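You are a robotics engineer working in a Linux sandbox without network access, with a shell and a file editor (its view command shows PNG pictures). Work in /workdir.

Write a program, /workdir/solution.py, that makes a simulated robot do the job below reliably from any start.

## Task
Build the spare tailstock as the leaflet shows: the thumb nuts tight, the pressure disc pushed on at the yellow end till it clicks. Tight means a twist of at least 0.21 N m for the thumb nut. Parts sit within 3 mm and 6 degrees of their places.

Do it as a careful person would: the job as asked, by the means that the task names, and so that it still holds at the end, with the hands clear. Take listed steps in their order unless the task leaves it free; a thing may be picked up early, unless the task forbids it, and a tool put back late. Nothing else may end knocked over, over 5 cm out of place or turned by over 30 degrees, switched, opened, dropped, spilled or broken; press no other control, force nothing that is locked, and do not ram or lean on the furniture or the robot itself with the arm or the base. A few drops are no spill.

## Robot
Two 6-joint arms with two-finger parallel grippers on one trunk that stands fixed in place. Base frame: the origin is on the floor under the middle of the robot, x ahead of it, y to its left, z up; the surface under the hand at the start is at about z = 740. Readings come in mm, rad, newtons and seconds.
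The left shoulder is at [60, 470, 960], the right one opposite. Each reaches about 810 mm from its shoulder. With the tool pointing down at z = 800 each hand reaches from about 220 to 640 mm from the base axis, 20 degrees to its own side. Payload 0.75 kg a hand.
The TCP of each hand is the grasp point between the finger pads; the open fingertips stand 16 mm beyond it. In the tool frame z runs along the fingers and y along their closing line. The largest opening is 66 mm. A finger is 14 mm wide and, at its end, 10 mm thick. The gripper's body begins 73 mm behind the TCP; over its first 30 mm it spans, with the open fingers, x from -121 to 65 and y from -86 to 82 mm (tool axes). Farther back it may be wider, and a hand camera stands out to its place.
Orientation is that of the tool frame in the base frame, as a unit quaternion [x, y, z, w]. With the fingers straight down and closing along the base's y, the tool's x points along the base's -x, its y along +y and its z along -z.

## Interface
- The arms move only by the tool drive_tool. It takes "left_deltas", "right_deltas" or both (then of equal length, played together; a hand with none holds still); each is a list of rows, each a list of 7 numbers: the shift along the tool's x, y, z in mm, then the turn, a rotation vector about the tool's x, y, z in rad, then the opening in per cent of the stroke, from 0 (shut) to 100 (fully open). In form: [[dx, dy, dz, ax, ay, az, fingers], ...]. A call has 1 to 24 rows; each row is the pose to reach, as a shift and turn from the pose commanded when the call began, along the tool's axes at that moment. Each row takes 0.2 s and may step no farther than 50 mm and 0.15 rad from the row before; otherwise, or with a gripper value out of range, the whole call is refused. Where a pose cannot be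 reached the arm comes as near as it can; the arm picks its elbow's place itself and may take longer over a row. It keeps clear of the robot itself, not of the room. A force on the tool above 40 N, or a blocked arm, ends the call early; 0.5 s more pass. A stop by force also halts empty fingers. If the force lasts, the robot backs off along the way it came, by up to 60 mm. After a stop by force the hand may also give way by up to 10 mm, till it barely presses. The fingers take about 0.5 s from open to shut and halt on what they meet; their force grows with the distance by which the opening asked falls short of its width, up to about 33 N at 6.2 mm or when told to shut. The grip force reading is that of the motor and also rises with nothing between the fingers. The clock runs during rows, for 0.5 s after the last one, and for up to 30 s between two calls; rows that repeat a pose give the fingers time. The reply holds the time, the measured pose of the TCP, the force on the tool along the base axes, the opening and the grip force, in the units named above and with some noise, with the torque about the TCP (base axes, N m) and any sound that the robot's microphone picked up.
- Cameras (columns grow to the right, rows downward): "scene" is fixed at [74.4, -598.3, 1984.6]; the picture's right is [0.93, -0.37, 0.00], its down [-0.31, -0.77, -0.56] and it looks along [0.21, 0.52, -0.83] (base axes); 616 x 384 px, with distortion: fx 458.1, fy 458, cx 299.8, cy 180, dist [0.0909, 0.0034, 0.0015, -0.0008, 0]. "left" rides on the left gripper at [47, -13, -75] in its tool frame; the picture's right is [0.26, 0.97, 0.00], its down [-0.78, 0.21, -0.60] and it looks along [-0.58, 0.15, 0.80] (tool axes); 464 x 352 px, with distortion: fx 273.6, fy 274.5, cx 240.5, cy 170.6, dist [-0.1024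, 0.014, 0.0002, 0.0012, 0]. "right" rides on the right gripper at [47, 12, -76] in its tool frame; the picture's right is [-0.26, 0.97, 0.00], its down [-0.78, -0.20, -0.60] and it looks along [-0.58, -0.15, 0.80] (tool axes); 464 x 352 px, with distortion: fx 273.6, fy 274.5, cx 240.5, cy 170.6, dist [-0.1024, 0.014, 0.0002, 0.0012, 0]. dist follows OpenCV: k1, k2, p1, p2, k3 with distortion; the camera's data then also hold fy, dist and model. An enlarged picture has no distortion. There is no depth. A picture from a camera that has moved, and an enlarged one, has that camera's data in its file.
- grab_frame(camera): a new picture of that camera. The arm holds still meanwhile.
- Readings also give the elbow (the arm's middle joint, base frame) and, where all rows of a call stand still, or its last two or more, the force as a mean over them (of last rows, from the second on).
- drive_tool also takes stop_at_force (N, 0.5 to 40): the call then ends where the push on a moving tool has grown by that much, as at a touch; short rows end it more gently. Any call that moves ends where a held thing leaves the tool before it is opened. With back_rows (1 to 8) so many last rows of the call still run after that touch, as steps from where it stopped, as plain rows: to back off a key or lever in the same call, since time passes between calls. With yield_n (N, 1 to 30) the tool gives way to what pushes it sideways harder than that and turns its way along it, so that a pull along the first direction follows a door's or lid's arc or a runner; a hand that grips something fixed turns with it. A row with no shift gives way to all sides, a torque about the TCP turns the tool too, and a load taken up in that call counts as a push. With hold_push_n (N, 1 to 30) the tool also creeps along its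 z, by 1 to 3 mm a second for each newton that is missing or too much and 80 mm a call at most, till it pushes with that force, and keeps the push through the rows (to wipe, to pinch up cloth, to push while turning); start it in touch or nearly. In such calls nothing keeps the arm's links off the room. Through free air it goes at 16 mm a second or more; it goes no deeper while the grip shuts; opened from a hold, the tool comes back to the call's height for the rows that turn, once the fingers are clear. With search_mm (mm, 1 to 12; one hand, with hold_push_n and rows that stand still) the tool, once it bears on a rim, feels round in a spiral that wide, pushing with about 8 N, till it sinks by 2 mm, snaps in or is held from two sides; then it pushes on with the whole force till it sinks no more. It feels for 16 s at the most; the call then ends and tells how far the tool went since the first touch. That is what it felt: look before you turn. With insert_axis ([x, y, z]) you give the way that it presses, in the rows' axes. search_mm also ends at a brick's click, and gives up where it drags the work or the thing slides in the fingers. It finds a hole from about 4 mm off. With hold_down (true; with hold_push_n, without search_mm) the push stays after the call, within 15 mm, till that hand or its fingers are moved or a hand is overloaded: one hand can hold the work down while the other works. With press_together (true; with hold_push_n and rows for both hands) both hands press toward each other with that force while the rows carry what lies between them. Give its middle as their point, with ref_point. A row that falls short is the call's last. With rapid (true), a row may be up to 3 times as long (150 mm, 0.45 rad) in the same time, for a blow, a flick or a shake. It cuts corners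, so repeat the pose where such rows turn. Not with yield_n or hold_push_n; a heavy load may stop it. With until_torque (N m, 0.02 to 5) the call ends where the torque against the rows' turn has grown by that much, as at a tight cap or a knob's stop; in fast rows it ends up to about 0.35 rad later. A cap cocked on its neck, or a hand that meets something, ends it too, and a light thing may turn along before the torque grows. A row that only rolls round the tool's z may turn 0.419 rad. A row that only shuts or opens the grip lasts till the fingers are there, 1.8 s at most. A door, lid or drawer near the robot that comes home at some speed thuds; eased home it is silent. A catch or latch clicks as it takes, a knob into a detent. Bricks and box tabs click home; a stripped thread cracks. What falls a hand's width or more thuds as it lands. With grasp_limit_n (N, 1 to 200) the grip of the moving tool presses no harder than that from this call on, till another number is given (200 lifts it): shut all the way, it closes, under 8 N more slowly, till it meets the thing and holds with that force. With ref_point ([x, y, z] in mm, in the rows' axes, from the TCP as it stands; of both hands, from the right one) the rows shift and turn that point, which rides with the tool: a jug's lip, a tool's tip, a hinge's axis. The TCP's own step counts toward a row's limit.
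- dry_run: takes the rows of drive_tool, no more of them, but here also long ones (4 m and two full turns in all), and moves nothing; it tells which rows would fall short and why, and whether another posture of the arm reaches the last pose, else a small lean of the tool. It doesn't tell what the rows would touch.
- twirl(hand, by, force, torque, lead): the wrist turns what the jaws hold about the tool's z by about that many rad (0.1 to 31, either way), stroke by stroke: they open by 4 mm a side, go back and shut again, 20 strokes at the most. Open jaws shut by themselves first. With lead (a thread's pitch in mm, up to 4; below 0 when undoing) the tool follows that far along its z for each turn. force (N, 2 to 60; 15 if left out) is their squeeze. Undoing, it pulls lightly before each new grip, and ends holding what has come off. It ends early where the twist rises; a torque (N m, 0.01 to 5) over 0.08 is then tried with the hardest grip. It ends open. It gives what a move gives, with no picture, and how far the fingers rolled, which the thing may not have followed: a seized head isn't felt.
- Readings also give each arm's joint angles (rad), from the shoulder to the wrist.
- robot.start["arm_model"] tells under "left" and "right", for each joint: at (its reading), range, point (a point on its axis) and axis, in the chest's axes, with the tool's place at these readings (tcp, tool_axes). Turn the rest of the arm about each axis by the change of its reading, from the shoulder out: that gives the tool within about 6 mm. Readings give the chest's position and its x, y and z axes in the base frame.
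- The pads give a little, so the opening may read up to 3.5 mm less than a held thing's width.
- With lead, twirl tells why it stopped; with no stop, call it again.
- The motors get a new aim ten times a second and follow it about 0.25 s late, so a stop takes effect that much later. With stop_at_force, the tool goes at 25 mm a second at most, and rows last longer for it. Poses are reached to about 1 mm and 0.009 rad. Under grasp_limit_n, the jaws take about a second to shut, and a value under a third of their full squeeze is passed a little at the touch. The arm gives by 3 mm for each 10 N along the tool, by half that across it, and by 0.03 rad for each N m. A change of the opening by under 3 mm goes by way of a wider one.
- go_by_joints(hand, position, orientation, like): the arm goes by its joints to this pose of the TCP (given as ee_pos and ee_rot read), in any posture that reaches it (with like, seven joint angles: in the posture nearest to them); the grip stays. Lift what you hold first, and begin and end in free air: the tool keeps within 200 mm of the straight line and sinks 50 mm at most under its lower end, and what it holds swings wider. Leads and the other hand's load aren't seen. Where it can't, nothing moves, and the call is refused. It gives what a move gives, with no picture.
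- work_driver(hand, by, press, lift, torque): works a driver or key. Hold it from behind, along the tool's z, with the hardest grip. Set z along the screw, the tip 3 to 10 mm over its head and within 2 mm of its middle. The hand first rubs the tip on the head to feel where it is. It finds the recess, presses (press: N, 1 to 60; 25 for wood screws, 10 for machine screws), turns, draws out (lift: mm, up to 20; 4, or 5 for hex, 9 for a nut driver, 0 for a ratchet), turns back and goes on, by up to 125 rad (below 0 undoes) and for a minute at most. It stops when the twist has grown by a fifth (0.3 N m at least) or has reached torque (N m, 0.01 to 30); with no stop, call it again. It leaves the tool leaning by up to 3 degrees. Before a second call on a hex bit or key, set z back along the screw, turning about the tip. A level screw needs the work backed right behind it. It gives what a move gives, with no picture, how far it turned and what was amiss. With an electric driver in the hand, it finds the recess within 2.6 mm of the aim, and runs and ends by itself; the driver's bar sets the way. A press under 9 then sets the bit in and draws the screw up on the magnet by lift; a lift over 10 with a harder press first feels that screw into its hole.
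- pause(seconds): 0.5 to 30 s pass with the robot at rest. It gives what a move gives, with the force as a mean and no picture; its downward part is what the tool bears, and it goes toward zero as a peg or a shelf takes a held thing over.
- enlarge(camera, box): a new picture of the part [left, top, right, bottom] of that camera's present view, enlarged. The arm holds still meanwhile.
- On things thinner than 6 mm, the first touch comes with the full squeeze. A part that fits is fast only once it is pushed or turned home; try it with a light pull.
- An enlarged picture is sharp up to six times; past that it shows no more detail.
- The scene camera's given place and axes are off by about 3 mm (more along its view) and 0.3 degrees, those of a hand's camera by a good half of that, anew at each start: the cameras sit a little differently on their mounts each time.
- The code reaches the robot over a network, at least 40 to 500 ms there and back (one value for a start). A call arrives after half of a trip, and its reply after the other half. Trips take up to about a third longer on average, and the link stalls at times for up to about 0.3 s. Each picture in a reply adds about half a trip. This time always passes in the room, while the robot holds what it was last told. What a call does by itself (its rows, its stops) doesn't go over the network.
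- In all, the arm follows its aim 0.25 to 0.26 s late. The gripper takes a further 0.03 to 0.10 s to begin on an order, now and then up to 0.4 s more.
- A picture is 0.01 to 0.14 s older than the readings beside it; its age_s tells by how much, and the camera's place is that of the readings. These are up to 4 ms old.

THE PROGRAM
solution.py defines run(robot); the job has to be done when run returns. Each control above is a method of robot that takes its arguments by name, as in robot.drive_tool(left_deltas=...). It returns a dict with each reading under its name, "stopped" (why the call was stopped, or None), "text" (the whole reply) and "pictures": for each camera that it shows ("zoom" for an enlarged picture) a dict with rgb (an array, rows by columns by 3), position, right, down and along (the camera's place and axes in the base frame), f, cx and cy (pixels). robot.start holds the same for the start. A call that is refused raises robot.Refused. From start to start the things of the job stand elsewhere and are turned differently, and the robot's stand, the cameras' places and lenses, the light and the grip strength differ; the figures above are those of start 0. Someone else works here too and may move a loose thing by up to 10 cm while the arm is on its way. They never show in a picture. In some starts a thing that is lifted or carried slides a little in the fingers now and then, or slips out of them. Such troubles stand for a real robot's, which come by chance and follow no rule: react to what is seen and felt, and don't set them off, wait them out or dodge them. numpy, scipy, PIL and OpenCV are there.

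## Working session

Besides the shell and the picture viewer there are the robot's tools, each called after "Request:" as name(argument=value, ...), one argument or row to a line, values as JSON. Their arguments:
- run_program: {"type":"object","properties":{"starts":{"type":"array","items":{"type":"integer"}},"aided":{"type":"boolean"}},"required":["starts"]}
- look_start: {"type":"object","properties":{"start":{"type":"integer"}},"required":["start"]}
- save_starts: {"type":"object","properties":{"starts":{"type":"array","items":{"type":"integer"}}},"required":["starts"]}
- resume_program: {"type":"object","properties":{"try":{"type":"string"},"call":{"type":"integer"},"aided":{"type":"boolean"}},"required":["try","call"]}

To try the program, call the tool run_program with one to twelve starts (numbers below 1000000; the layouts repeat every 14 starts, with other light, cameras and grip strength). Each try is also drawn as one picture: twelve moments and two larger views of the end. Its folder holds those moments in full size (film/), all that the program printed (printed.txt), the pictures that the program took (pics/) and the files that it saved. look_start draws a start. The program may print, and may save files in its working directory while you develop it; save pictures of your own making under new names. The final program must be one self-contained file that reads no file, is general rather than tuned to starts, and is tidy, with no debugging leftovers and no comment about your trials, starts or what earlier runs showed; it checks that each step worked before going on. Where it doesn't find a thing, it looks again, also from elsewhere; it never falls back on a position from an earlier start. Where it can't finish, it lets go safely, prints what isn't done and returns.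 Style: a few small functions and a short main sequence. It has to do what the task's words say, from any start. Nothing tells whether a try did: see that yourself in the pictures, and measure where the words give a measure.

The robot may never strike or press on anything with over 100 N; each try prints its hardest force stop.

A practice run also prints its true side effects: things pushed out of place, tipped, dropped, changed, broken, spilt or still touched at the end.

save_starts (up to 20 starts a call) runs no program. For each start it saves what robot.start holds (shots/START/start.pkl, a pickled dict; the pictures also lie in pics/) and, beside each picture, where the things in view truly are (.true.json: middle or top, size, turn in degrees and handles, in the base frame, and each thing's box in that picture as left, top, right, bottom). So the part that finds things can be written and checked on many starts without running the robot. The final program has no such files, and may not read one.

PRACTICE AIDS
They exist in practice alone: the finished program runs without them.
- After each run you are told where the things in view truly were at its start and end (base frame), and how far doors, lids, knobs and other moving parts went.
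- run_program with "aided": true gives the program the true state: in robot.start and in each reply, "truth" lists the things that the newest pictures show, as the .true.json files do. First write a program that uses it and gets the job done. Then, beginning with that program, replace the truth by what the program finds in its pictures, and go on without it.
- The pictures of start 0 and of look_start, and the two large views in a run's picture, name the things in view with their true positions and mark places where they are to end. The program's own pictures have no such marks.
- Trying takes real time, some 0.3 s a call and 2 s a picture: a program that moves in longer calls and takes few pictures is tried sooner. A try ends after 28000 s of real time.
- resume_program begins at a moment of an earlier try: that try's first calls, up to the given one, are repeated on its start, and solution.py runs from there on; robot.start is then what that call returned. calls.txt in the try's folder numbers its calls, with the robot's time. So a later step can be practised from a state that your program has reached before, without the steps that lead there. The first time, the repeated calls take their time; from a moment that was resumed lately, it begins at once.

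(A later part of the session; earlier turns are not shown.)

```bash
cd /workdir && cat src/h_job.py
```

```text
# ------------------------------------------------------------------ looking with the hands

MIDDLE = np.array([420, 50, TABLE])


def look(arm, thing=None):
    """A new view from the arm's camera, narrowed to a thing if one is given."""
    points = apply(thing.pose, thing.kind.corners + 8 * unit(thing.kind.corners - thing.kind.centre)) if thing else None
    arm.view = View(arm.camera.picture(points), arm.camera)
    return arm.view


def viewpoint(arm, target, heading=0.0, distance=170):
    """The easiest tool pose with this heading from which the hand's camera has a good view of the target."""
    x, y, _ = target - arm.shoulder
    tools = np.array([arm.raised(pose(target, Z * np.arctan2(y, x)) @ turned(Y, -lean) @ turned(Z, heading) @ DOWN
                                 @ pose((60, -15 * arm.sign, -distance))) for lean in np.arange(0, 1, 0.1)])
    return tools[strain(arm, tools).argmin()]


def calibrate(bench, arm):
    """Learn the errors of the arm's joints and camera from a few looks at its fingers and at the plate."""
    good = 0
    for heading in (0, 0.9, -0.9, 0.4, -0.4, 0):
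        arm.travel(viewpoint(arm, bench.plate.centre, heading))
        view = look(arm)
        bench.fit(view, arm)
        good += bench.fit(view, bench.plate).share > 0.45
        if good == 3:
            return
    raise Trouble(f"the {arm.side} hand's camera does not find the plate")


def inspect(bench, arm, thing):
    """Find a part anew from close by: it may have been moved, or lie otherwise than it seemed from afar."""
    picture, middle, hints = arm.camera.picture(), thing.centre[:2], []
    for other in bench.lying(thing.kind):
        if norm(other.centre[:2] - middle) < 42:
            hints.append((0.6, other.pose))
            other.local = None
    view = View(picture, arm.camera)
    found = find(bench, from_above([picture], arm.camera, middle - 160, middle + 160), thing.kind, view, hints)
    for other in bench.known():
        if other not in found and not other.parent and norm(other.centre[:2] - middle) < 70 + other.kind.radius:
            bench.fit(view, other)
    return found


def search(bench, kinds, near):
    """Look for missing things with the hands' cameras, from a place outward, and last with the fixed camera."""
    spots = box((330, 540), range(-440, 551, 198), [TABLE])
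    for spot in [near, *sorted(spots, key=lambda spot: norm(spot - near))]:
        if not bench.missing(*kinds):
            return
        arm = bench.nearer_arm(spot)
        arm.opening = 100
        arm.travel(viewpoint(arm, spot, distance=250))
        picture = arm.camera.picture()
        view, top = View(picture, arm.camera), from_above([picture], arm.camera, spot[:2] - 190, spot[:2] + 190)
        for thing in bench.known():
            if not thing.parent and norm(thing.centre - spot) < 150 + thing.kind.radius:
                bench.fit(view, thing)
        for kind in kinds:
            find(bench, top, kind, view)
    if bench.missing(*kinds):
        survey(bench)


# ------------------------------------------------------------------ picking up

def approach(bench, seat):
    """Bring a hand over the handiest part for a seat, and make sure how that part lies."""
    seen, last, spot = [], np.eye(4), bench.plate.centre
    for _ in range(12):
        if not bench.lying(seat.kind):
            search(bench, [seat.kind], spot)
            seen = []
        if not bench.lying(seat.kind):
            break
        move = best_move(bench, seat)
        arm, spot, hover = move.arm, move.thing.centre, backed(move.thing.pose @ move.pick, 58)
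        hover = shifted(hover, min(0.4 * seat.kind.radius, 25) * hover[:3, 0] * [1, 1, 0])
        off = twist(inv(last) @ hover)
        if move.cost > NEVER and move.thing in seen:
            bench.decoys.append(spot)
            move.thing.local = None
            continue
        if move.cost > NEVER:
            arm = bench.nearer_arm(spot)
            hover = viewpoint(arm, spot)
        elif move.thing in seen and not arm.parked and norm(off[:3]) < 25 and norm(off[3:]) < 0.4:
            return move
        arm.opening = min(100 * (move.grip.width + 22) / STROKE, 100)
        arm.travel(hover)
        seen, last = inspect(bench, arm, move.thing), hover
        if not seen:
            search(bench, [seat.kind], spot)
    raise Trouble('found no part for it that can be picked up')


def grasp(bench, move):
    """Close the fingers on the part; tells whether they hold it."""
    arm, thing, grip = move.arm, move.thing, move.grip
    arm.opening = min(100 * (grip.width + 11) / STROKE, 100)
    arm.line(backed(thing.pose @ move.pick, 24))
    if not bench.measure(look(arm, thing), thing, flat(0.8, 0.015)):
        bench.measure(arm.view, thing, loose(0.6, 0.03))
        return False
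    move.origin, tool = thing.pose, thing.pose @ move.pick
    arm.settle(backed(tool, 14), unit((tool - backed(tool, 14))[:3, 3]), 1.8)
    if norm(arm.centre - backed(tool, 14)[:3, 3]) > 7:
        return False
    arm.line(tool, step=6, learn=False)
    arm.grip(0)
    if not -4.5 < arm.width - grip.width < 2.5:
        release(arm, grip.width)
        return False
    off = twist(pose(-grip.pad) @ inv(arm.pose) @ thing.pose @ move.start @ grip.pose @ pose(grip.pad))
    local = pose(grip.pad) @ untwist(off * [1, 0, 1, 0, 1, 0]) @ pose(-grip.pad) @ inv(grip.pose) @ inv(move.start)
    arm.held = thing.put(local, [0.5, 0.25, 0.5, 0.008, 0.01, 0.008], arm)
    return True


def lift(bench, arm):
    if burden(arm.q, arm.mass) > EASY_BURDEN + 30:
        arm.follow(heave(bench, arm), learn=False)
    else:
        arm.line(shifted(arm.pose, 30 * Z), step=8)


def release(arm, width):
    """Open the fingers and draw back."""
    arm.held = None
    arm.grip(width + 8)
    arm.line(backed(arm.pose, 45), step=12)


def still_held(bench, arm):
    """Measure in the last view how the part sits in the hand, since it may slide."""
    return bench.measure(arm.view, arm.held, np.array([1, 0.03, 1, 0.001, 0.03, 0.001]))


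# ------------------------------------------------------------------ putting in place

TWIST = 0.33


def seat_pose(bench, seat):
    """Where a part belongs, given how the parts that it has to suit sit on the plate."""
    errors = [seat_error(bench, below, below.thing) for below in seat.on]
    x, y, _, _, _, yaw = np.mean(errors, 0) * [0.6, 0.9, 0, 0, 0, 0.9] if errors else np.zeros(6)
    place = seat.pose[:3, 3]
    return bench.plate.pose @ pose(place + [x, y, 0], Z * yaw * (len(errors) == 1)) @ pose(-place) @ seat.pose


def seat_error(bench, seat, thing):
    """How far a part is shifted and turned from its seat, in the plate's axes."""
    T = inv(bench.plate.pose) @ thing.pose @ thing.kind.symmetries
    nearest = T[np.sum(T[:, :3, :3] * seat.pose[:3, :3], (1, 2)).argmax()]
    return np.r_[(nearest - seat.pose)[:3, 3], twist(nearest @ inv(seat.pose))[3:]]


def in_seat(bench, seat, thing, within):
    error = seat_error(bench, seat, thing)
    return error[:3] @ seat.way < within and norm(np.cross(error[:3], seat.way)) < 2.8


def sight(bench, arm, seat):
    """Look from the hand and measure the plate, the parts that a seat depends on and the hand's load."""
    found = bench.measure(look(arm), bench.plate, np.full(6, 0.0007), arm)
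    for below in seat.on:
        bench.fit(arm.view, below.thing)
    return (not arm.held or still_held(bench, arm)) and found


def mount(bench, move, seat):
    """Carry the held part to its seat and slide it on; tells whether it got there."""
    arm, thing, way = move.arm, move.thing, bench.plate.pose[:3, :3] @ seat.way

    def tool(out):
        return shifted(seat_pose(bench, seat) @ move.end, way * out) @ inv(thing.pose) @ arm.pose

    def passes(entry):
        for radius in (0, 3.5, 5):
            if radius:
                arm.sweep(tool(entry - 6), way, radius)
            arm.line(tool(entry - 6), step=4 if entry > 3 else 7, learn=False)
            if (thing.pose - seat_pose(bench, seat))[:3, 3] @ way < max(entry - 2.5, seat.home):
                return True
        return False

    arm.clicked = False
    for attempt in range(3):
        if attempt == 0 or arm.adrift:
            arm.travel(arm.raised(tool(0) @ pose(-170 * Z)))
            sight(bench, arm, seat)
            arm.line(tool(seat.entries[0] + 35))
        arm.line(tool(seat.entries[0] + 14 + 6 * attempt), step=6)
        if sight(bench, arm, seat) or attempt == 2:
            arm.settle(tool(seat.entries[0] + 4), -way, 1.0)
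            if all(map(passes, (*seat.entries, seat.home))):
                sight(bench, arm, seat)
                if in_seat(bench, seat, thing, seat.home):
                    return True
            arm.line(tool(seat.entries[0] + 8), step=6, learn=False)
    return False


def set_down(bench, move, place):
    """Stand the held part on the bench, for another grip or the other hand."""
    arm, thing = move.arm, move.thing

    def tool(out):
        return shifted(place, Z * out) @ inv(thing.pose) @ arm.pose

    arm.travel(tool(20))
    look(arm, thing)
    still_held(bench, arm)
    arm.line(tool(8), step=6)
    arm.line(tool(-2), step=3, learn=False)
    thing.put(shifted(place, (thing.pose - place)[:3, 3] * [1, 1, 0]), flat(2, 0.03))
    release(arm, move.grip.width)


def let_sit(bench, arm):
    """From now on the part in the hand belongs to the tailstock."""
    arm.held.put(inv(bench.plate.pose) @ arm.held.pose, loose(0.5, 0.01), bench.plate)
    arm.held = None


def leave(bench, move, seat):
    """Let go of a mounted part; tells whether it sits in its place."""
    let_sit(bench, move.arm)
    release(move.arm, move.grip.width)
    sight(bench, move.arm, seat)
    return bench.measure(move.arm.view, move.thing, loose(0.5, 0.01)) and in_seat(bench, seat, move.thing, 2.5)


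def wind(arm):
    """Roll on in short steps, as far as the wrist goes; tells whether the twist rose to that of a tight nut."""
    for _ in range(30):
        if arm.q[5] > 2.5 or not arm.roll(0.2, 0.11) or arm.width < 22:
            break
        if arm.torque > TWIST:
            arm.roll(max(TWIST + 0.1 - arm.torque, 0), 0.11)
            return True
    return False


def tighten(bench, move, seat):
    """Turn a nut down its stud, stroke by stroke and slowly at the end; tells whether it took the twist."""
    arm, nut, tight = move.arm, move.thing, False
    back = arm.pose @ turned(Z, -2.4 - arm.q[5])
    let_sit(bench, arm)
    for _ in range(16):
        height = seat_error(bench, seat, nut)[2]
        if height > 2.2:
            arm.roll(2.6 - arm.q[5], 0.4, until_torque=TWIST)
        tight = wind(arm) and height < 4
        if tight or arm.width < 22:
            break
        arm.grip(move.grip.width + 8)
        if arm.adrift:
            arm.regain_command()
        arm.roll(-2.4 - arm.q[5], 0.4)
        sight(bench, arm, seat)
        bench.measure(arm.view, nut, np.array([0.1, 0.1, 1.5, 0.001, 0.001, 0]))
        tool = shifted(back, apply(nut.pose, 23.5 * Z) - apply(back, 8 * Z))
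        arm.line(shifted(tool, 7 * Z))
        arm.settle(tool, -Z, 1.5)
        arm.grip(0)
    release(arm, move.grip.width)
    return tight


def press(bench, move, seat):
    """Push the disc along the spindle till it clicks, with a new grip if it jams; tells whether it clicked."""
    arm, way = move.arm, bench.plate.pose[:3, :3] @ seat.way
    move.pick = move.start @ move.grip.pose
    for attempt in range(4):
        if attempt and not grasp(bench, move):
            continue
        home = shifted(arm.pose, way * ((seat_pose(bench, seat) - move.thing.pose)[:3, 3] @ way))
        for depth in (3, 6, 9, 12, 15):
            if arm.clicked or not arm.line(shifted(home, -depth * way), step=2, learn=False):
                break
        leave(bench, move, seat)
        if arm.clicked or not in_seat(bench, seat, move.thing, seat.entries[0]):
            break
        arm.regain_command()
    return arm.clicked


def fill(bench, seat):
    """Bring a part to a seat and make it fast."""
    fasten = tighten if seat in NUTS else press if seat is END else leave
    for _ in range(12):
        move = approach(bench, seat)
        try:
            if not grasp(bench, move):
                bench.mishaps.append(move.origin @ move.pick)
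                continue
            lift(bench, move.arm)
            if move.relay is not None:
                set_down(bench, move, move.relay @ move.end)
            elif not mount(bench, move, seat):
                set_down(bench, move, move.origin)
            elif fasten(bench, move, seat):
                seat.thing = move.thing
                return
            else:
                move.thing.put(move.thing.pose, loose(2, 0.03))
        except Slipped:
            move.arm.held = move.thing.local = move.thing.parent = None
            search(bench, [seat.kind], move.arm.centre * [1, 1, 0] + TABLE * Z)
    raise Trouble('it does not go into its place')


def prepare(bench):
    survey(bench)
    search(bench, [PLATE], MIDDLE)
    if bench.missing(PLATE):
        raise Trouble('the plate was not found')
    for arm in bench.arms[::-1]:
        calibrate(bench, arm)
    search(bench, KINDS, MIDDLE)


def run(robot):
    bench = Bench(robot)
    try:
        prepare(bench)
        for seat in SEATS:
            if not seat.thing:
                fill(bench, seat)
    except (Trouble, robot.Refused) as trouble:
        print(f'Stopped: {trouble}. Not done:', ', '.join(seat.name for seat in SEATS if not seat.thing))
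    for arm in bench.arms:
        if not arm.parked:
            arm.park()
```

Request:
run_program(
  starts=[1,3,6,9,10,13,98,0],
)

```text
start 1: the program ran to its end; ended at 2420 s after 1048 calls; force stops 0; side effects: none; picture: runs/029_start1/film.png
truly, at the start (base frame, mm): 
truly, at the end (base frame, mm): bearing half middle [441.0, 150.0, 782.0], turned -90.0 degrees; bearing half middle [440.0, 50.0, 803.0], turned -90.0 degrees; bearing block middle [441.0, 150.0, 777.0], turned 90.0 degrees; bearing cap middle [440.0, 50.0, 817.0], turned 90.0 degrees; bearing half middle [440.0, 50.0, 782.0], turned -91.0 degrees; bearing half middle [441.0, 149.0, 803.0], turned 90.0 degrees; bearing block middle [440.0, 50.0, 777.0], turned 90.0 degrees; bearing cap middle [441.0, 149.0, 817.0], turned 90.0 degrees; steel spindle middle [440.0, 84.0, 792.0], turned 179.0 degrees; thumb nut middle [485.0, 50.0, 825.0], turned 106.0 degrees; thumb nut middle [709.0, -2.0, 753.0], turned 74.0 degrees; thumb nut middle [485.0, 150.0, 825.0], turned -167.0 degrees; thumb nut middle [395.0, 150.0, 825.0], turned -25.0 degrees; pressure disc middle [569.0, 41.0, 777.0], turned 180.0 degrees
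[1044 2411s] Stopped: found no part for it that can be picked up. Not done: a thumb nut, the pressure disc
[1047 2420s] real time 3100

start 3: the program ran to its end; ended at 2101 s after 950 calls; force stops 0; side effects: none; picture: runs/029_start3/film.png
truly, at the start (base frame, mm): bearing half middle [520.0, 502.0, 750.0], turned -89.0 degrees; bearing half middle [432.0, -196.0, 750.0], turned -113.0 degrees; bearing block middle [341.0, 340.0, 761.0], turned 132.0 degrees; bearing cap middle [540.0, -206.0, 759.0], turned -150.0 degrees; bearing half middle [452.0, 393.0, 750.0], turned -50.0 degrees; bearing half middle [629.0, -196.0, 750.0], turned -85.0 degrees; bearing block middle [415.0, 509.0, 761.0], turned 168.0 degrees; bearing cap middle [550.0, -45.0, 759.0], turned 66.0 degrees; steel spindle middle [601.0, 240.0, 773.0], turned 176.0 degrees; thumb nut middle [428.0, -101.0, 753.0], turned 127.0 degrees; thumb nut middle [324.0, -181.0, 762.0], turned -85.0 degrees; thumb nut middle [320.0, -239.0, 762.0], turned -15.0 degrees; thumb nut middle [362.0, -327.0, 753.0], turned 148.0 degrees; pressure disc middle [589.0, 79.0, 777.0], turned 178.0 degrees; nut board middle [333.0, -180.0, 748.0], turned -91.0 degrees; spindle rest middle [597.0, 196.0, 755.0], turned -94.0 degrees
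truly, at the end (base frame, mm): bearing half middle [441.0, 99.0, 782.0], turned 89.0 degrees; bearing half middle [441.0, 99.0, 803.0], turned 90.0 degrees; bearing block middle [441.0, 99.0, 777.0], turned 90.0 degrees; bearing cap middle [441.0, 99.0, 817.0], turned 90.0 degrees; bearing half middle [441.0, 199.0, 782.0], turned 90.0 degrees; bearing half middle [441.0, 200.0, 803.0], turned -90.0 degrees; bearing block middle [441.0, 199.0, 777.0], turned 90.0 degrees; bearing cap middle [441.0, 199.0, 817.0], turned -90.0 degrees; steel spindle middle [441.0, 134.0, 793.0], turned 179.0 degrees; thumb nut middle [395.0, 100.0, 825.0], turned 148.0 degrees; thumb nut middle [485.0, 100.0, 825.0], turned -166.0 degrees; thumb nut middle [395.0, 200.0, 825.0], turned -92.0 degrees; thumb nut middle [485.0, 200.0, 825.0], turned 71.0 degrees; pressure disc middle [440.0, 41.0, 793.0], turned 179.0 degrees
[949 2101s] real time 2770

start 6: the program ran to its end; ended at 1943 s after 860 calls; force stops 0; side effects: none; picture: runs/029_start6/film.png
truly, at the start (base frame, mm): 
truly, at the end (base frame, mm): bearing half middle [390.0, 99.0, 782.0], turned 90.0 degrees; bearing half middle [390.0, 99.0, 803.0], turned 90.0 degrees; bearing block middle [389.0, 199.0, 777.0], turned 90.0 degrees; bearing cap middle [390.0, 199.0, 817.0], turned -90.0 degrees; bearing half middle [389.0, 200.0, 782.0], turned -90.0 degrees; bearing half middle [390.0, 200.0, 803.0], turned -90.0 degrees; bearing block middle [390.0, 99.0, 777.0], turned 90.0 degrees; bearing cap middle [391.0, 99.0, 817.0], turned 90.0 degrees; steel spindle middle [389.0, 135.0, 792.0], turned -180.0 degrees; thumb nut middle [435.0, 100.0, 825.0], turned 62.0 degrees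; thumb nut middle [345.0, 100.0, 825.0], turned 179.0 degrees; thumb nut middle [435.0, 200.0, 825.0], turned 86.0 degrees; thumb nut middle [345.0, 200.0, 825.0], turned -88.0 degrees; pressure disc middle [390.0, 41.0, 792.0], turned -180.0 degrees
[859 1943s] real time 2557

start 9: the program ran to its end; ended at 2402 s after 846 calls; force stops 0; side effects: ts nut2 on the floor; picture: runs/029_start9/film.png
truly, at the start (base frame, mm): 
truly, at the end (base frame, mm): bearing half middle [440.0, -49.0, 782.0], turned 90.0 degrees; bearing half middle [439.0, -50.0, 803.0], turned -90.0 degrees; bearing block middle [440.0, -49.0, 777.0], turned -90.0 degrees; bearing cap middle [440.0, 50.0, 817.0], turned 90.0 degrees; bearing half middle [440.0, 50.0, 782.0], turned -90.0 degrees; bearing half middle [440.0, 50.0, 803.0], turned -90.0 degrees; bearing block middle [440.0, 50.0, 777.0], turned 90.0 degrees; bearing cap middle [439.0, -50.0, 817.0], turned -90.0 degrees; steel spindle middle [440.0, -16.0, 792.0], turned 180.0 degrees; thumb nut middle [485.0, -50.0, 825.0], turned -163.0 degrees; thumb nut middle [485.0, 50.0, 825.0], turned 142.0 degrees; thumb nut middle [395.0, 50.0, 825.0], turned 17.0 degrees; pressure disc middle [637.0, -65.0, 777.0], turned -164.0 degrees
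[842 2389s] Stopped: found no part for it that can be picked up. Not done: a thumb nut, the pressure disc
[845 2400s] real time 2992

start 10: the program ran to its end; ended at 1407 s after 746 calls; force stops 0; side effects: none; picture: runs/029_start10/film.png
truly, at the start (base frame, mm): bearing half middle [566.0, 260.0, 750.0], turned -171.0 degrees; bearing half middle [443.0, -283.0, 750.0], turned -89.0 degrees; bearing block middle [342.0, 213.0, 761.0], turned 85.0 degrees; bearing cap middle [378.0, -131.0, 759.0], turned -83.0 degrees; bearing half middle [313.0, 147.0, 750.0], turned 112.0 degrees; bearing half middle [538.0, -355.0, 750.0], turned -86.0 degrees; bearing block middle [300.0, 388.0, 761.0], turned -89.0 degrees; bearing cap middle [554.0, -261.0, 759.0], turned 180.0 degrees; steel spindle middle [534.0, 31.0, 773.0], turned -178.0 degrees; thumb nut middle [275.0, -136.0, 753.0], turned -69.0 degrees; thumb nut middle [232.0, -244.0, 753.0], turned 79.0 degrees; thumb nut middle [342.0, -317.0, 753.0], turned -72.0 degrees; thumb nut middle [501.0, -425.0, 753.0], turned 54.0 degrees; pressure disc middle [538.0, -130.0, 777.0], turned -176.0 degrees; nut board middle [285.0, -280.0, 748.0], turned -90.0 degrees; spindle rest middle [534.0, -13.0, 755.0], turned -88.0 degrees
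truly, at the end (base frame, mm): bearing half middle [391.0, 51.0, 782.0], turned -90.0 degrees; bearing half middle [391.0, 51.0, 803.0], turned -90.0 degrees; bearing block middle [391.0, -51.0, 777.0], turned -90.0 degrees; bearing cap middle [391.0, 51.0, 817.0], turned -90.0 degrees; bearing half middle [391.0, -51.0, 782.0], turned -90.0 degrees; bearing half middle [391.0, -50.0, 803.0], turned -90.0 degrees; bearing block middle [391.0, 51.0, 777.0], turned -90.0 degrees; bearing cap middle [391.0, -50.0, 817.0], turned 90.0 degrees; steel spindle middle [391.0, -14.0, 792.0], turned 0.0 degrees; thumb nut middle [435.0, 50.0, 825.0], turned 123.0 degrees; thumb nut middle [345.0, -50.0, 825.0], turned 48.0 degrees; thumb nut middle [435.0, -50.0, 825.0], turned -115.0 degrees; thumb nut middle [345.0, 50.0, 825.0], turned -9.0 degrees; pressure disc middle [391.0, -107.0, 792.0], turned 180.0 degrees; nut board middle [285.0, -280.0, 748.0], turned -90.0 degrees
[745 1407s] real time 2000

start 13: the program ran to its end; ended at 1684 s after 773 calls; force stops 0; side effects: none; picture: runs/029_start13/film.png
truly, at the start (base frame, mm): 
truly, at the end (base frame, mm): bearing half middle [390.0, 101.0, 782.0], turned -90.0 degrees; bearing half middle [391.0, 0.0, 803.0], turned -90.0 degrees; bearing block middle [391.0, 1.0, 777.0], turned -90.0 degrees; bearing cap middle [391.0, 100.0, 817.0], turned -90.0 degrees; bearing half middle [391.0, 1.0, 782.0], turned 90.0 degrees; bearing half middle [390.0, 100.0, 803.0], turned 90.0 degrees; bearing block middle [390.0, 101.0, 777.0], turned 90.0 degrees; bearing cap middle [391.0, 1.0, 817.0], turned 90.0 degrees; steel spindle middle [390.0, 34.0, 792.0], turned -180.0 degrees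; thumb nut middle [435.0, 100.0, 825.0], turned -178.0 degrees; thumb nut middle [435.0, 0.0, 825.0], turned -173.0 degrees; thumb nut middle [345.0, 100.0, 825.0], turned 10.0 degrees; pressure disc middle [535.0, -43.0, 777.0], turned 175.0 degrees
[769 1676s] Stopped: found no part for it that can be picked up. Not done: a thumb nut, the pressure disc
[772 1684s] real time 2331

start 98: the program ran to its end; ended at 2008 s after 940 calls; force stops 3, the hardest at 40 N; side effects: none; picture: runs/029_start98/film.png
truly, at the start (base frame, mm): 
truly, at the end (base frame, mm): bearing half middle [440.0, 200.0, 782.0], turned 90.0 degrees; bearing half middle [440.0, 200.0, 803.0], turned -90.0 degrees; bearing block middle [440.0, 100.0, 777.0], turned 90.0 degrees; bearing cap middle [441.0, 99.0, 817.0], turned 90.0 degrees; bearing half middle [440.0, 100.0, 782.0], turned 90.0 degrees; bearing half middle [440.0, 99.0, 803.0], turned -90.0 degrees; bearing block middle [440.0, 199.0, 777.0], turned -90.0 degrees; bearing cap middle [440.0, 200.0, 817.0], turned -90.0 degrees; steel spindle middle [440.0, 135.0, 792.0], turned -180.0 degrees; thumb nut middle [395.0, 100.0, 825.0], turned -143.0 degrees; thumb nut middle [485.0, 100.0, 825.0], turned -124.0 degrees; thumb nut middle [485.0, 200.0, 825.0], turned -44.0 degrees; thumb nut middle [395.0, 200.0, 825.0], turned -27.0 degrees; pressure disc middle [441.0, 41.0, 792.0], turned 0.0 degrees
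[939 2008s] real time 2651

start 0: the program ran to its end; ended at 1972 s after 938 calls; force stops 0; side effects: none; picture: runs/029_start0/film.png
truly, at the start (base frame, mm): 
truly, at the end (base frame, mm): bearing half middle [441.0, 200.0, 782.0], turned -90.0 degrees; bearing half middle [441.0, 200.0, 803.0], turned -90.0 degrees; bearing block middle [440.0, 99.0, 777.0], turned -90.0 degrees; bearing cap middle [441.0, 99.0, 817.0], turned -90.0 degrees; bearing half middle [441.0, 98.0, 782.0], turned -90.0 degrees; bearing half middle [441.0, 98.0, 803.0], turned 90.0 degrees; bearing block middle [441.0, 199.0, 777.0], turned 90.0 degrees; bearing cap middle [441.0, 199.0, 817.0], turned 90.0 degrees; steel spindle middle [441.0, 135.0, 792.0], turned 180.0 degrees; thumb nut middle [395.0, 100.0, 825.0], turned 43.0 degrees; thumb nut middle [485.0, 100.0, 825.0], turned -126.0 degrees; thumb nut middle [485.0, 200.0, 825.0], turned -133.0 degrees; thumb nut middle [395.0, 200.0, 825.0], turned 30.0 degrees; pressure disc middle [441.0, 41.0, 792.0], turned 180.0 degrees
[937 1972s] real time 2659
```

```bash
cd /workdir && cat src/d_arm.py src/e_bench.py
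```

```text
# ------------------------------------------------------------------ the arms

UPPER, FORE, WRIST, KINK = np.hypot(300, 59.55), 300.0, 199.7, np.arctan2(59.55, 300)
LINKS = [(np.eye(4), Z), (np.eye(4), Y), (pose((59.55, 0, 300), -HALF / 2 * Y), Y),
         (pose(200 * X), X), (pose(100 * X), Y), (pose(104.7 * X), X)]
FLANGE = pose(95 * X, HALF / 2 * Y)
LIMITS = np.array([[-2.9, -1.7, 0.1, -2.9, 0.25, -2.9], [2.9, 1.17, 2.6, 2.9, 2.1, 2.9]])
FULL_REACH, CLEAR_HEIGHT = 601, TABLE + 125
EASY_BURDEN, FULL_BURDEN = 1130, 1205
DOWN = turned(Y, HALF)


class Trouble(Exception):
    """Something that keeps a step from being done."""


class Slipped(Exception):
    """The held part has left the fingers."""


def link_frames(shoulder, q):
    """The frames of the six links and of the tool."""
    frames = [pose(shoulder)]
    for (link, axis), angle in zip(LINKS, q):
        frames.append(frames[-1] @ link @ turned(axis, angle))
    return np.array([*frames[1:], frames[-1] @ FLANGE])


def solve(shoulder, T):
    """Joint angles for one or many tool poses, or as near as the arm reaches, and the reach that each asks for."""
    wrist = T[..., :3, 3] - WRIST * T[..., :3, 2] - shoulder
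    reach, waist = norm(wrist), np.arctan2(wrist[..., 1], wrist[..., 0])
    bend = np.arccos((reach.clip(50, FULL_REACH) ** 2 - UPPER ** 2 - FORE ** 2) / (2 * UPPER * FORE))
    lean = np.arccos(wrist[..., 2] / reach) - np.arctan2(FORE * np.sin(bend), UPPER + FORE * np.cos(bend))
    outward = np.stack([np.cos(waist), np.sin(waist), 0 * waist], -1)
    along = np.sin(lean + bend)[..., None] * outward + np.cos(lean + bend)[..., None] * Z
    across = np.cross(Z, outward)
    M = np.stack([along, across, np.cross(along, across)], -2) @ T[..., :3, :3]
    return np.stack([waist, lean - KINK, bend + KINK, np.arctan2(M[..., 1, 2], -M[..., 2, 2]),
                     np.arccos(M[..., 0, 2].clip(-1, 1)), np.arctan2(M[..., 0, 1], -M[..., 0, 0])], -1), reach


def levers(q):
    """How far the elbow, the wrist and the tool stand out from the shoulder."""
    _, lean, bend, roll, pitch, _ = np.moveaxis(q, -1, 0)
    hand_out = np.cos(pitch) * np.sin(lean + bend) + np.sin(pitch) * np.cos(roll) * np.cos(lean + bend)
    return np.cumsum([UPPER * np.sin(lean + KINK), FORE * np.sin(lean + bend), WRIST * hand_out], 0)


def burden(q, mass):
    """The moment (kg mm) that the shoulder bears with this mass in the hand."""
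    elbow, wrist, tool = levers(q)
    return 0.86 * elbow + 0.84 * wrist + (0.37 + mass) * tool


def pieces_of(six, shift, turn):
    return int(max(norm(six[:3]) / shift, norm(six[3:]) / turn)) + 1


def straight(start, end, step=35):
    """Poses along a straight way, without the first."""
    way = twist(inv(start) @ end)
    count = pieces_of(way, step, 0.1)
    return [start @ untwist(way * (k + 1) / count) for k in range(count)]


class Arm:
    """One arm: where its tool truly is, and moves that allow for the errors and the friction of its joints."""

    def __init__(self, bench, side):
        self.bench, self.robot, self.belief, self.side = bench, bench.robot, bench.belief, side
        self.sign = 1 if side == 'left' else -1
        self.shoulder, self.senses = np.array([60, 470 * self.sign, 960]), [-self.sign, 1, 1, -self.sign, 1, -self.sign]
        self.offsets, self.slack = self.belief.free.pop(), self.belief.free.pop()
        self.belief.renew(self.offsets, np.full(6, 0.035))
        self.q, self.opening, self.held, self.parked, self.clicked = np.zeros(6), 100, None, False, False
        self.learnt, self.doubt = np.zeros(15), np.diag(np.repeat([3, 0.004, 0.002], [3, 6, 6]) ** 2)
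        self.read(self.robot.start)
        self.lose_command()
        picture = self.robot.start['pictures'][side]
        self.camera = Camera(bench, side).put(inv(self.pose) @ frame_of(picture), loose(2, 0.005), self)

    def read(self, reply):
        q = np.delete(reply[f'{self.side}_joint angles'], 2) * self.senses
        self.belief.renew(self.slack, np.full(6, 0.002), 0.97 * np.exp(-norm(q - self.q) / 0.4))
        self.q, self.width, self.reply = q, reply[f'{self.side}_gripper_width'], reply

    @property
    def error(self):
        return self.belief.mean[self.offsets] + self.belief.mean[self.slack]

    @property
    def frames(self):
        return cached_frames(tuple(self.shoulder), tuple(self.q + self.error))

    @property
    def pose(self):
        return self.frames[-1]

    @property
    def centre(self):
        return self.pose[:3, 3]

    @property
    def kind(self):
        return hand(round(self.width * 2) / 2)

    @property
    def mass(self):
        return MASS[self.held.kind] if self.held else 0

    @property
    def torque(self):
        """The twist with which the wrist turns the hand about its own axis."""
        return -self.pose[:3, 2] @ self.reply[f'{self.side}_moment']

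    def solids(self):
        return [(self.kind, self.pose), (UPPER_ARM, self.frames[1]), (FOREARM, self.frames[2])]

    def motion(self, about):
        axes = np.array([frame[:3, :3] @ axis for frame, (_, axis) in zip(self.frames, LINKS)])
        out = np.zeros((6, len(self.belief.mean)))
        out[:, self.offsets] = out[:, self.slack] = np.c_[np.cross(axes, about - self.frames[:6, :3, 3]), axes].T
        return out

    def loosen(self, spread):
        self.belief.cov[self.slack, self.slack] += np.diag(np.square(spread))

    def joints(self, T):
        """The readings at which the tool is truly at this pose."""
        return solve(self.shoulder, np.array(T))[0] - self.error

    def aim(self, q, way=0):
        """The command that brings the joints to these readings when they move that way (1, -1, or 0 at rest)."""
        elbow, _, tool = levers(q)
        sag = np.array([0, 0.031 * burden(q, 1.8 * self.mass) - 1, 5 + 0.033 * self.mass * (tool - elbow), 0, 2, 0]) / 1000
        friction = np.array([2.5, 7.5 + 0.015 * burden(q, self.mass), 9, 3, 5, 3]) / 1000
        shift, lift, drag = np.split(self.learnt, [3, 9])
        return shifted(link_frames(self.shoulder, q - sag + lift + way * (friction + drag))[-1], shift)

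    def learn(self, miss, way, distance):
        """Put the miss of the joints down to a shift of the aim, to their sag and to their friction."""
        J = self.motion(self.centre)[:, self.offsets]
        miss, causes = J @ miss, np.c_[np.eye(6, 3), J, J * way]
        noise = np.diag(loose(0.7, 0.004) ** 2) + (J * np.where(way, 0.001, 0.01) ** 2) @ J.T
        jump = max(miss[:3] @ miss[:3] - 9, 0.05)
        self.doubt += np.diag(np.repeat([jump, 0.002 ** 2 * min(distance, 1), 0.0002 ** 2], [3, 6, 6]))
        gain = self.doubt @ causes.T @ np.linalg.inv(causes @ self.doubt @ causes.T + noise)
        self.learnt, self.doubt = self.learnt - gain @ miss, self.doubt - gain @ causes @ self.doubt

    def lose_command(self):
        self.command, self.adrift = self.aim(self.q), True

    def regain_command(self):
        """Rise a little, in free air, and so make the commanded pose a known one again."""
        q = self.joints(shifted(self.pose, 25 * Z)).clip(*LIMITS)
        T, like = self.aim(q), np.insert(q * self.senses, 2, 0).tolist()
        try:
            self.read(self.robot.go_by_joints(hand=self.side, position=T[:3, 3].tolist(), like=like,
                                              orientation=Rotation.from_matrix(T[:3, :3]).as_quat().tolist()))
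            self.command, self.adrift = T, False
        except self.robot.Refused:
            pass

    def send(self, commands, **options):
        """Go through commanded poses, in rows as short as they need to be."""
        rows = []
        for T in commands:
            last = rows[-1] if rows else self.command
            way = twist(inv(last) @ T)
            count = pieces_of(way, 48, 0.14)
            rows += [last @ untwist(way * (k + 1) / count) for k in range(count)]
        return self.play(rows, **options)

    def play(self, rows, **options):
        """Play rows, given as commanded poses; tells whether they ran to their end."""
        for first in range(0, len(rows), 24):
            deltas = [[*twist(inv(self.command) @ T).tolist(), self.opening] for T in rows[first:first + 24]]
            self.read(self.robot.drive_tool(**{f'{self.side}_deltas': deltas}, **options))
            self.command, self.parked = rows[first:first + 24][-1], False
            self.clicked |= 'snap' in self.reply['text'] or 'click' in self.reply['text']
            self.adrift |= 'out of reach' in self.reply['text'] or self.q[4] < 0
            short = 'out of reach' in self.reply['text'] and norm((self.command - self.aim(self.q))[:3, 3]) > 15
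            if self.reply['stopped']:
                self.command, self.adrift = link_frames(self.shoulder, self.q)[-1], True
            elif short:
                self.lose_command()
            if self.held and (self.width < 8 or 'left the tool' in self.reply['text']):
                raise Slipped
            if self.reply['stopped'] or short:
                return False
        return True

    def paced(self, path):
        """The path within the joints' ranges, in shorter steps where the shoulder lifts near its strength."""
        out = [self.q]
        for q in np.clip(path, *LIMITS):
            stride = 0.008 + 0.0004 * max(FULL_BURDEN - burden(q, self.mass), 0)
            out += list(np.linspace(out[-1], q, int(max(out[-1][1] - q[1], 0) / stride) + 2)[1:])
        return out[1:]

    def follow(self, path, learn=True, **options):
        """Go through these joint readings, leading each joint by its friction, and come to rest without strain."""
        path = self.paced(path)
        steps = np.diff([self.q, *path], axis=0)
        ways = np.sign(steps) * (abs(steps) > 0.001 / len(path))
        commands = [self.aim(q, way) for q, way in zip(path, ways)]
        done = self.send([*commands, commands[-1], self.aim(path[-1])], **options)
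        miss, distance = self.q - path[-1], abs(steps).sum(0).max()
        if done and learn and abs(miss).max() < 0.1:
            self.learn(miss, ways[-1], distance)
        return done

    def line(self, *poses, step=20, **options):
        legs = [straight(a, b, step) for a, b in zip([self.pose, *poses], poses)]
        return self.follow(self.joints(sum(legs, [])), **options)

    def settle(self, T, way, within):
        """Come to a pose in free air along a way; if it is missed sideways, draw back and come again."""
        for attempt in range(4):
            if not self.line(*[shifted(T, -8 * way)] * bool(attempt), T, step=5):
                return False
            if norm(np.cross(self.centre - T[:3, 3], way)) < within * (1 + attempt / 4):
                break
        return True

    def raised(self, T):
        """This pose, lifted till the hand and its load clear all that stands on the bench."""
        lowest = self.kind.bottom(T)
        if self.held:
            lowest = min(lowest, self.held.kind.bottom(T @ inv(self.pose) @ self.held.pose))
        return shifted(T, Z * max(0, CLEAR_HEIGHT - lowest))

    def travel(self, T):
        """Go up, over and down to a pose; where the hand has to turn, it does so away from the leaflet."""
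        for other in self.bench.arms:
            if other is not self and not other.parked and not self.bench.parking:
                other.park()
        if self.adrift and (self.raised(self.pose)[2, 3] < self.centre[2] + 5 or self.line(self.raised(self.pose))):
            self.regain_command()
        ends = [self.raised(self.pose), self.raised(T)]
        turning = norm(twist(inv(self.pose) @ T)[3:]) > 0.4 or norm(self.centre - T[:3, 3]) > 200
        inner = [shifted(end, X * min(0, 500 - end[0, 3]) * turning) for end in ends]
        first, last = self.joints(inner)
        count = int(max(abs(last - first) / [0.075, 0.09, 0.12, 0.12, 0.12, 0.11])) + 1
        over = [self.raised(link_frames(self.shoulder, q + self.error)[-1]) for q in np.linspace(first, last, count + 1)]
        legs = [(self.pose, ends[0]), (ends[0], inner[0]), (inner[1], ends[1]), (ends[1], T)]
        up, back, out, down = [straight(a, b) if norm((a - b)[:3, 3]) > 1 else [] for a, b in legs]
        return self.follow(self.joints(up + back + over[1:] + out + down))

    def park(self):
        """Go aside to where the arm hides least of the bench from the fixed camera."""
        def hiding(T):
            points = link_frames(self.shoulder, solve(self.shoulder, T)[0])[[1, 2, 4, 6], :3, 3]
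            points = np.linspace(points[:-1], points[1:], 5).reshape(-1, 3)
            eye = self.bench.camera.pose[:3, 3]
            spots = eye + (points - eye) * (eye[2] - TABLE) / np.maximum(eye[2] - points[:, 2:], 50)
            return np.maximum(0, 110 - (abs(spots[:, :2] - [450, 40]) - [230, 560]).max(1)).sum()

        poses = [pose(self.shoulder, Z * self.sign * waist) @ pose((out, 0, -40)) @ DOWN
                 for waist, out in product((0.8, 1.1, 1.4, 1.7), (300, 380, 460))]
        self.bench.parking = True
        self.travel(min(poses, key=hiding))
        self.bench.parking, self.parked = False, True

    def sweep(self, T, way, radius):
        """Bear lightly toward a pose that something blocks, and circle about it, so that the load finds its way."""
        across = unit(np.cross(way, X))
        angles = np.linspace(0, 1.25 * FULL, 21)[:, None]
        circle = np.minimum(1, 0.35 + angles / 2) * (np.cos(angles) * across + np.sin(angles) * np.cross(way, across))
        self.follow(self.joints([shifted(T, radius * shift) for shift in circle]), learn=False)

    def roll(self, angle, step, **options):
        """Turn the hand about its own axis; tells whether it ran to its end."""
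        count = int(abs(angle) / step) + 1
        return self.play([self.command @ turned(Z, angle * (k + 1) / count) for k in range(count)], **options)

    def grip(self, width):
        self.opening = float(np.clip(100 * width / STROKE, 0, 100))
        self.send([self.command] * 3)


cached_frames = lru_cache(8)(link_frames)


# ------------------------------------------------------------------ the bench and its cameras

class Camera(Body):
    def __init__(self, bench, name):
        super().__init__(bench.belief)
        self.robot, self.name, self.first = bench.robot, name, bench.robot.start['pictures'][name]
        self.size, self.colour = np.array(self.first['rgb'].shape[1::-1]), None

    def pixels(self, points):
        """Where points lie in the camera's own, distorted picture."""
        points = apply(inv(self.pose), points)
        plane = (points[:, :2] / points[:, 2:].clip(1)).clip(-1.2, 1.2)
        plane *= 1 + self.first['dist'][0] * norm(plane)[:, None] ** 2
        return project(lens_of(self.first), np.c_[plane, np.ones(len(plane))])

    def picture(self, points=None):
        """An enlarged picture that holds these points, as far as they are in view; else the whole view."""
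        low, high = np.zeros(2), self.size
        if points is not None:
            pixels = self.pixels(points).clip(0, self.size)
            half = self.size * np.clip((np.ptp(pixels, axis=0) / self.size).max(), 1 / 6, 1) / 2
            middle = ((pixels.min(0) + pixels.max(0)) / 2).clip(half, self.size - half)
            low, high = middle - half, middle + half
        corners = np.r_[low, high].round().astype(int).tolist()
        picture = self.robot.enlarge(camera=self.name, box=corners)['pictures']['zoom']
        if self.colour is None:
            self.colour = bench_colour(picture)
        frame = self.pose
        return dict(picture, position=frame[:3, 3], right=frame[:3, 0], down=frame[:3, 1], along=frame[:3, 2])


class Bench:
    """The robot, the things on the bench and all that is known of them."""

    def __init__(self, robot):
        self.robot, self.belief, self.parking, self.front = robot, Belief(), False, None
        self.decoys, self.mishaps = [], []
        self.things = [Body(self.belief, kind) for kind in KINDS for _ in range(kind.count)]
        self.plate = self.things[0]
        self.camera = Camera(self, 'scene')
        self.camera.put(frame_of(self.camera.first), np.zeros(6))
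        self.arms = [Arm(self, side) for side in ('left', 'right')]

    def known(self, *kinds):
        return [thing for thing in self.things if thing.local is not None and thing.kind in (kinds or KINDS)]

    def missing(self, *kinds):
        return [thing for thing in self.things if thing.local is None and thing.kind in kinds]

    def lying(self, *kinds):
        """The known parts that are neither held nor built in."""
        return [thing for thing in self.known(*kinds) if not thing.parent and thing.kind not in FIXTURES]

    def nearer_arm(self, point):
        return min(self.arms, key=lambda arm: norm(point - arm.shoulder))

    def solids(self, but=None):
        placed = [(thing.kind, thing.pose) for thing in self.known() if thing is not but]
        return placed + [solid for arm in self.arms if arm is not but for solid in arm.solids()]

    def cloud(self, but=None):
        """Points on all that a hand has to keep clear of."""
        return np.vstack([DECK_EDGE, *(apply(thing.pose, thing.kind.cloud) for thing in self.known() if thing is not but)])

    def fit(self, view, body, **options):
        return fit(view, body, self.solids(but=body), **options)

    def measure(self, view, body, spread, mover=None):
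        """Fit a body after a move, its own or another's, of about this size or several times as much.

        Tells whether the body was found.
        """
        belief = self.belief
        tries = [(0.5, belief.mean, belief.cov)]
        for scale in (1, 5, 10):
            belief.mean, belief.cov = tries[0][1].copy(), tries[0][2].copy()
            (mover or body).loosen(scale * spread)
            tries.append((self.fit(view, body, enough=0).share - scale / 250, belief.mean, belief.cov))
            if tries[-1][0] > 0.7:
                break
        merit, belief.mean, belief.cov = max(tries, key=lambda entry: entry[0])
        return merit > 0.5
```

```bash
cd /workdir && cat lg.sh && cat dev_tail.py
```

```text
#!/bin/bash
grep -v "    fit\|     move\|back tq" runs/$1/log.txt | sed 's/array//g' | cut -c1-${2:-190}


# ================================================================== DEVELOPMENT ONLY
import pickle as _pickle, io as _io, zlib as _zlib, base64 as _b64, time as _time, os as _os, traceback as _tb
np.set_printoptions(precision=2, suppress=True, linewidth=200)
DEV = SimpleNamespace(calls=0, clock=0, bench=None, pic=0, truth=None, t0=_time.time(), view=None)
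_print = print


def print(*a):
    line = f'[{DEV.calls} {DEV.clock:.0f}s] ' + ' '.join(str(x) for x in a)
    with open('log.txt', 'a') as f:
        f.write(line + '\n')
    if 'Not done' in line or 'real time' in line:
        _print(line)


class Spy:
    def __init__(self, robot):
        self.robot, self.start, self.Refused = robot, robot.start, robot.Refused

    def __getattr__(self, name):
        def call(**kw):
            try:
                r = getattr(self.robot, name)(**kw)
            except self.Refused as e:
                print('REFUSED', name, str(e)[:300])
                raise
            DEV.calls += 1
            DEV.clock = r.get('clock', DEV.clock)
            if r.get('truth'):
                DEV.truth = r['truth']
            if r.get('stopped'):
                print('STOPPED', name, r['stopped'])
            extra = [l for l in r.get('text', '').split('\n') if l and not l.startswith(('stops so far', 'stopped', 'left_', 'right_', 'clock', 'chest', 'left joints allow', 'right joints allow'))]
            if extra and name != 'enlarge':
                print('TEXT', name, extra)
            if 'left_joint angles' in r:
                DEV.last = {k: v for k, v in r.items() if k not in ('pictures', 'truth')}
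            return r
        return call


def _ids():
    d = {id(k): ('kind', i) for i, k in enumerate(KINDS)}
    return d


def dump_state(bench):
    ids = _ids()

    class P(_pickle.Pickler):
        def persistent_id(self, o):
            if o is bench.robot:
                return ('robot', 0)
            if id(o) in ids:
                return ids[id(o)]
            if isinstance(o, (Bench, Body, Arm, Belief)):
                pass
            if isinstance(o, type) and o.__name__ in ('Bench', 'Body', 'Arm', 'Belief', 'Camera'):
                return ('class', o.__name__)
            if isinstance(o, View):
                return ('none', 0)
            if isinstance(o, np.ndarray) and o.ndim == 3 and o.dtype == np.uint8:
                return ('none', 0)
    f = _io.BytesIO()
    P(f).dump((bench, [s.thing for s in SEATS], DEV.calls))
    return _zlib.compress(f.getvalue(), 1)


def load_state(data, robot):
    class U(_pickle.Unpickler):
        def persistent_load(self, p):
            return {'robot': lambda: robot, 'kind': lambda: KINDS[p[1]], 'class': lambda: globals()[p[1]], 'none': lambda: None}[p[0]]()
    bench, things, DEV.calls = U(_io.BytesIO(_zlib.decompress(data))).load()
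    for s, t in zip(SEATS, things):
        s.thing = t
    return bench


def save(name, data):
    with open(name, 'wb') as f:
        f.write(data)


def overlay(view, solids, scale=1.5):
    im = cv2.resize(np.uint8(view.rgb.clip(0, 255)), None, fx=scale, fy=scale, interpolation=cv2.INTER_CUBIC)
    for i, (s, T) in enumerate(solids):
        if s in (UPPER_ARM, FOREARM):
            continue
        try:
            e = view.edges(s, T, solids[:i] + solids[i + 1:], T[:3, 3], step=4)
        except Exception:
            continue
        for p in e.pixel:
            u, v = ((p + .5) * scale).astype(int)
            im[v:v + 2, u:u + 2] = (255, 0, 0)
    return im


def flush_overlay():
    if DEV.view is not None:
        view, n = DEV.view
        DEV.view = None
        cv2.imwrite(f'o{n:04d}.jpg', overlay(view, DEV.bench.solids())[..., ::-1])


_bench_fit, _picture, _send, _fill, _take, _survey, _inspect = Bench.fit, Camera.picture, Arm.play, fill, grasp, survey, inspect


def _fit(self, view, body, **options):
    before = body.pose
    seen = inv(view.frame) @ before
    r = _bench_fit(self, view, body, **options)
    now = inv(view.frame) @ body.pose
    name = body.side if isinstance(body, Arm) else body.kind.name
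    print(f'    fit {name}{"*" if body is not None and any(a.held is body for a in self.arms) else ""} {r.share:.2f}/{r.seen:.0f} moved',
          view.frame[:3, :3] @ (now - seen)[:3, 3], round(np.degrees(norm(twist(now @ inv(seen))[3:])), 1))
    DEV.view = (view, DEV.calls)
    return r


def _pic(self, points=None):
    flush_overlay()
    p = _picture(self, points)
    if self.name != 'scene':
        save(f's{DEV.calls:04d}.state', dump_state(DEV.bench))
        save(f'p{DEV.calls:04d}.pkl', _pickle.dumps((self.name, {k: v for k, v in p.items()}, DEV.truth)))
    return p


def _snd(self, commands, **options):
    flush_overlay()
    q0 = self.pose
    try:
        return _send(self, commands, **options)
    except Slipped:
        print('SLIPPED', self.held.kind.name, 'from', q0[:3, 3].round(), 'at', self.centre.round(), 'w', self.width, 'rows', len(commands))
        self.robot.pause(seconds=2)
        r = self.robot.grab_frame(camera=self.side)
        cv2.imwrite(f'slip{DEV.calls}.png', r['pictures'][self.side]['rgb'][..., ::-1])
        print('  truth', [(t['name'], t['centre'], t['yaw'], t['tilt']) for t in r.get('truth') or [] if norm(np.subtract(t['centre'], self.centre)[:2]) < 130])
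        raise


_regain = Arm.regain_command


def _reg(self):
    flush_overlay()
    _regain(self)


Arm.regain_command = _reg


def fill(bench, seat):
    save(f'c{DEV.calls:04d}.state', dump_state(bench))
    DEV.seat = seat
    print('=====', SEATS.index(seat), seat.name, 'real', round(_time.time() - DEV.t0), 'errors', *[np.degrees(a.error).round(1) for a in bench.arms])
    if SEATS.index(seat) >= STOP_AT:
        raise Trouble('dev stop')
    return _fill(bench, seat)


def grasp(bench, move):
    T = move.thing.pose @ move.pick
    print('take', move.thing.kind.name, move.arm.side, 'at', move.thing.centre.round(), 'tool z', T[:3, 2], 'cost %.1f' % move.cost, 'legs', move.legs, 'w', move.grip.width, 'relay', None if move.relay is None else move.relay[:3, 3].round())
    r = _take(bench, move)
    print('  taken', r, 'width', move.arm.width, 'of', move.grip.width)
    return r


def survey(bench):
    _survey(bench)
    print('survey', ' '.join('%s%s%s' % (t.kind.name[:3], t.centre[:2].round().astype(int), {1: '', -1: 'F', 0: 'S'}[round(t.pose[2, 2])]) for t in bench.known() if not t.parent),
          'missing', [t.kind.name for t in bench.things if t.local is None])


def inspect(bench, arm, thing):
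    was = thing.centre
    found = _inspect(bench, arm, thing)
    print('inspect', thing.kind.name, arm.side, was.round(), '->', [(t.centre.round(1), round(float(t.pose[2, 2]), 1)) for t in found])
    return found


def tell(w, bench, move, seat):
    arm = move.arm
    print('  ' + w, seat_error(bench, seat, move.thing) * [1, 1, 1, 57, 57, 57], 'tool', (inv(bench.plate.pose) @ arm.pose)[:3, 3] - seat.pose[:3, 3], 'q6 %.2f' % arm.q[5], 'w', arm.width, 'F', arm.reply[arm.side + '_wrist_force'], arm.reply[arm.side + '_moment'])


_mount, _sweep, _heave = mount, Arm.sweep, heave


def mount(bench, move, seat):
    r = _mount(bench, move, seat)
    tell(f'mounted {r}', bench, move, seat)
    return r


def _told(f):
    def g(bench, move, seat):
        r = f(bench, move, seat)
        tell(f'SEATED {f.__name__} {r}', bench, move, seat)
        return r
    return g


leave, tighten, press = _told(leave), _told(tighten), _told(press)


def heave(bench, arm):
    path = _heave(bench, arm)
    print('  heave', round(burden(arm.q, arm.mass)), '->', round(burden(path[-1], arm.mass)), len(path))
    return path


def _swp(self, T, way, radius):
    print('  sweep', radius, 'short', ((self.pose - T)[:3, 3]).round(1))
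    _sweep(self, T, way, radius)


Arm.sweep = _swp
_roll = Arm.roll


def _rol(self, angle, step, **options):
    q = self.q[5]
    r = _roll(self, angle, step, **options)
    if angle > 0:
        nut = min(DEV.bench.known(NUT), key=lambda t: norm(t.centre - self.centre))
        p = inv(DEV.bench.plate.pose)
        print('    roll %.2f->%.2f' % (q, self.q[5]), step, r, 'nut z %.1f' % ((p @ nut.pose)[2, 3] - 72), 'tool', apply(p @ self.pose, 8 * Z) - apply(p @ nut.pose, 23.5 * Z), 'w', self.width, 'tq %.2f' % self.torque) if angle > 0.3 else DEV.steps.append('%.2f:%.2f(%.1f,%.1f)' % (self.q[5], self.torque, self.width, norm((apply(self.pose, 8 * Z) - apply(nut.pose, 23.5 * Z))[:2])))
    else:
        print('    back tq %.2f' % self.torque)
    return r


Arm.roll = _rol
_wind, _search = wind, search
DEV.steps, DEV.seat = [], None


def wind(arm):
    DEV.steps = []
    r = _wind(arm)
    if r and PROBE and DEV.seat is NUTS[3]:
        DEV.steps.append('PROBE')
        nut = min(DEV.bench.known(NUT), key=lambda t: norm(t.centre - arm.centre))
        for _ in range(8):
            if arm.q[5] > 2.75 or not arm.roll(0.1, 0.11) or arm.torque > 0.75 or norm((apply(arm.pose, 8 * Z) - apply(nut.pose, 23.5 * Z))[:2]) > 3.5:
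                break
    if DEV.steps:
        print('    wind', r, ' '.join(DEV.steps))
    return r


def search(bench, kinds, near):
    before = bench.missing(*kinds)
    _search(bench, kinds, near)
    if before:
        print('search', near.round(), [(t.kind.name, None if t.local is None else (t.centre.round(), round(float(t.pose[2, 2]), 1))) for t in before])


PROBE = False
_follow = Arm.follow


def _fol(self, path, learn=True, **options):
    q0, p0, learnt, cmd0 = self.q.copy(), self.pose, self.learnt.copy(), self.command
    r = _follow(self, path, learn, **options)
    goal = link_frames(self.shoulder, path[-1] + self.error)[-1]
    print('      move', self.side[0], len(path), 'by', (goal - p0)[:3, 3].round(1), 'miss', (self.pose - goal)[:3, 3].round(1), 'dq', np.int32(1e3 * (path[-1] - q0)),
          'mq', (1e3 * (self.q - path[-1])).round().astype(int), 'shift', self.learnt[:3].round(1), 'F', self.reply[f'{self.side}_wrist_force'], 'R', int(solve(self.shoulder, goal)[1]))
    with open('moves.pkl', 'ab') as f:
        _pickle.dump(dict(call=DEV.calls, side=self.side, q0=q0, path=np.array(path), q=self.q.copy(), learnt=learnt, learn=learn, cmd0=cmd0, cmd=self.command, adrift=self.adrift,
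                          held=self.held.kind.name if self.held else None, force=self.reply[f'{self.side}_wrist_force']), f)
    return r


Arm.follow = _fol
Bench.fit, Camera.picture, Arm.play = _fit, _pic, _snd
_run, _prepare, _Bench = run, prepare, Bench.__init__


def _init(self, robot):
    DEV.bench = self
    if RESUME:
        old = load_state(_b64.b64decode(RESUME), robot)
        self.__dict__.update(old.__dict__)
        for arm in self.arms:
            arm.bench = self
    else:
        _Bench(self, robot)


def prepare(bench):
    if not RESUME:
        _prepare(bench)


def run(robot):
    Bench.__init__ = _init
    if RESUME:
        load_state(_b64.b64decode(RESUME), None)
    try:
        EXPERIMENT(Spy(robot)) if EXPERIMENT else _run(Spy(robot))
    except Exception:
        _print(_tb.format_exc())
    flush_overlay()
    try:
        r = robot.grab_frame(camera='scene')
        cv2.imwrite('end_scene.png', r['pictures']['scene']['rgb'][..., ::-1])
        if r.get('truth'):
            save('truth_end.pkl', _pickle.dumps(r['truth']))
        if DEV.bench.plate.local is None:
            return
        p = DEV.bench.camera.picture(apply(DEV.bench.plate.pose, box((-100, 100), (-130, 110), (0, 100))))
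        cv2.imwrite('end.png', p['rgb'][..., ::-1])
    except Exception:
        _print(_tb.format_exc())
    save(f'c{DEV.calls:04d}_end.state', dump_state(DEV.bench))
    print('real time', round(_time.time() - DEV.t0))


EXPERIMENT = None
```

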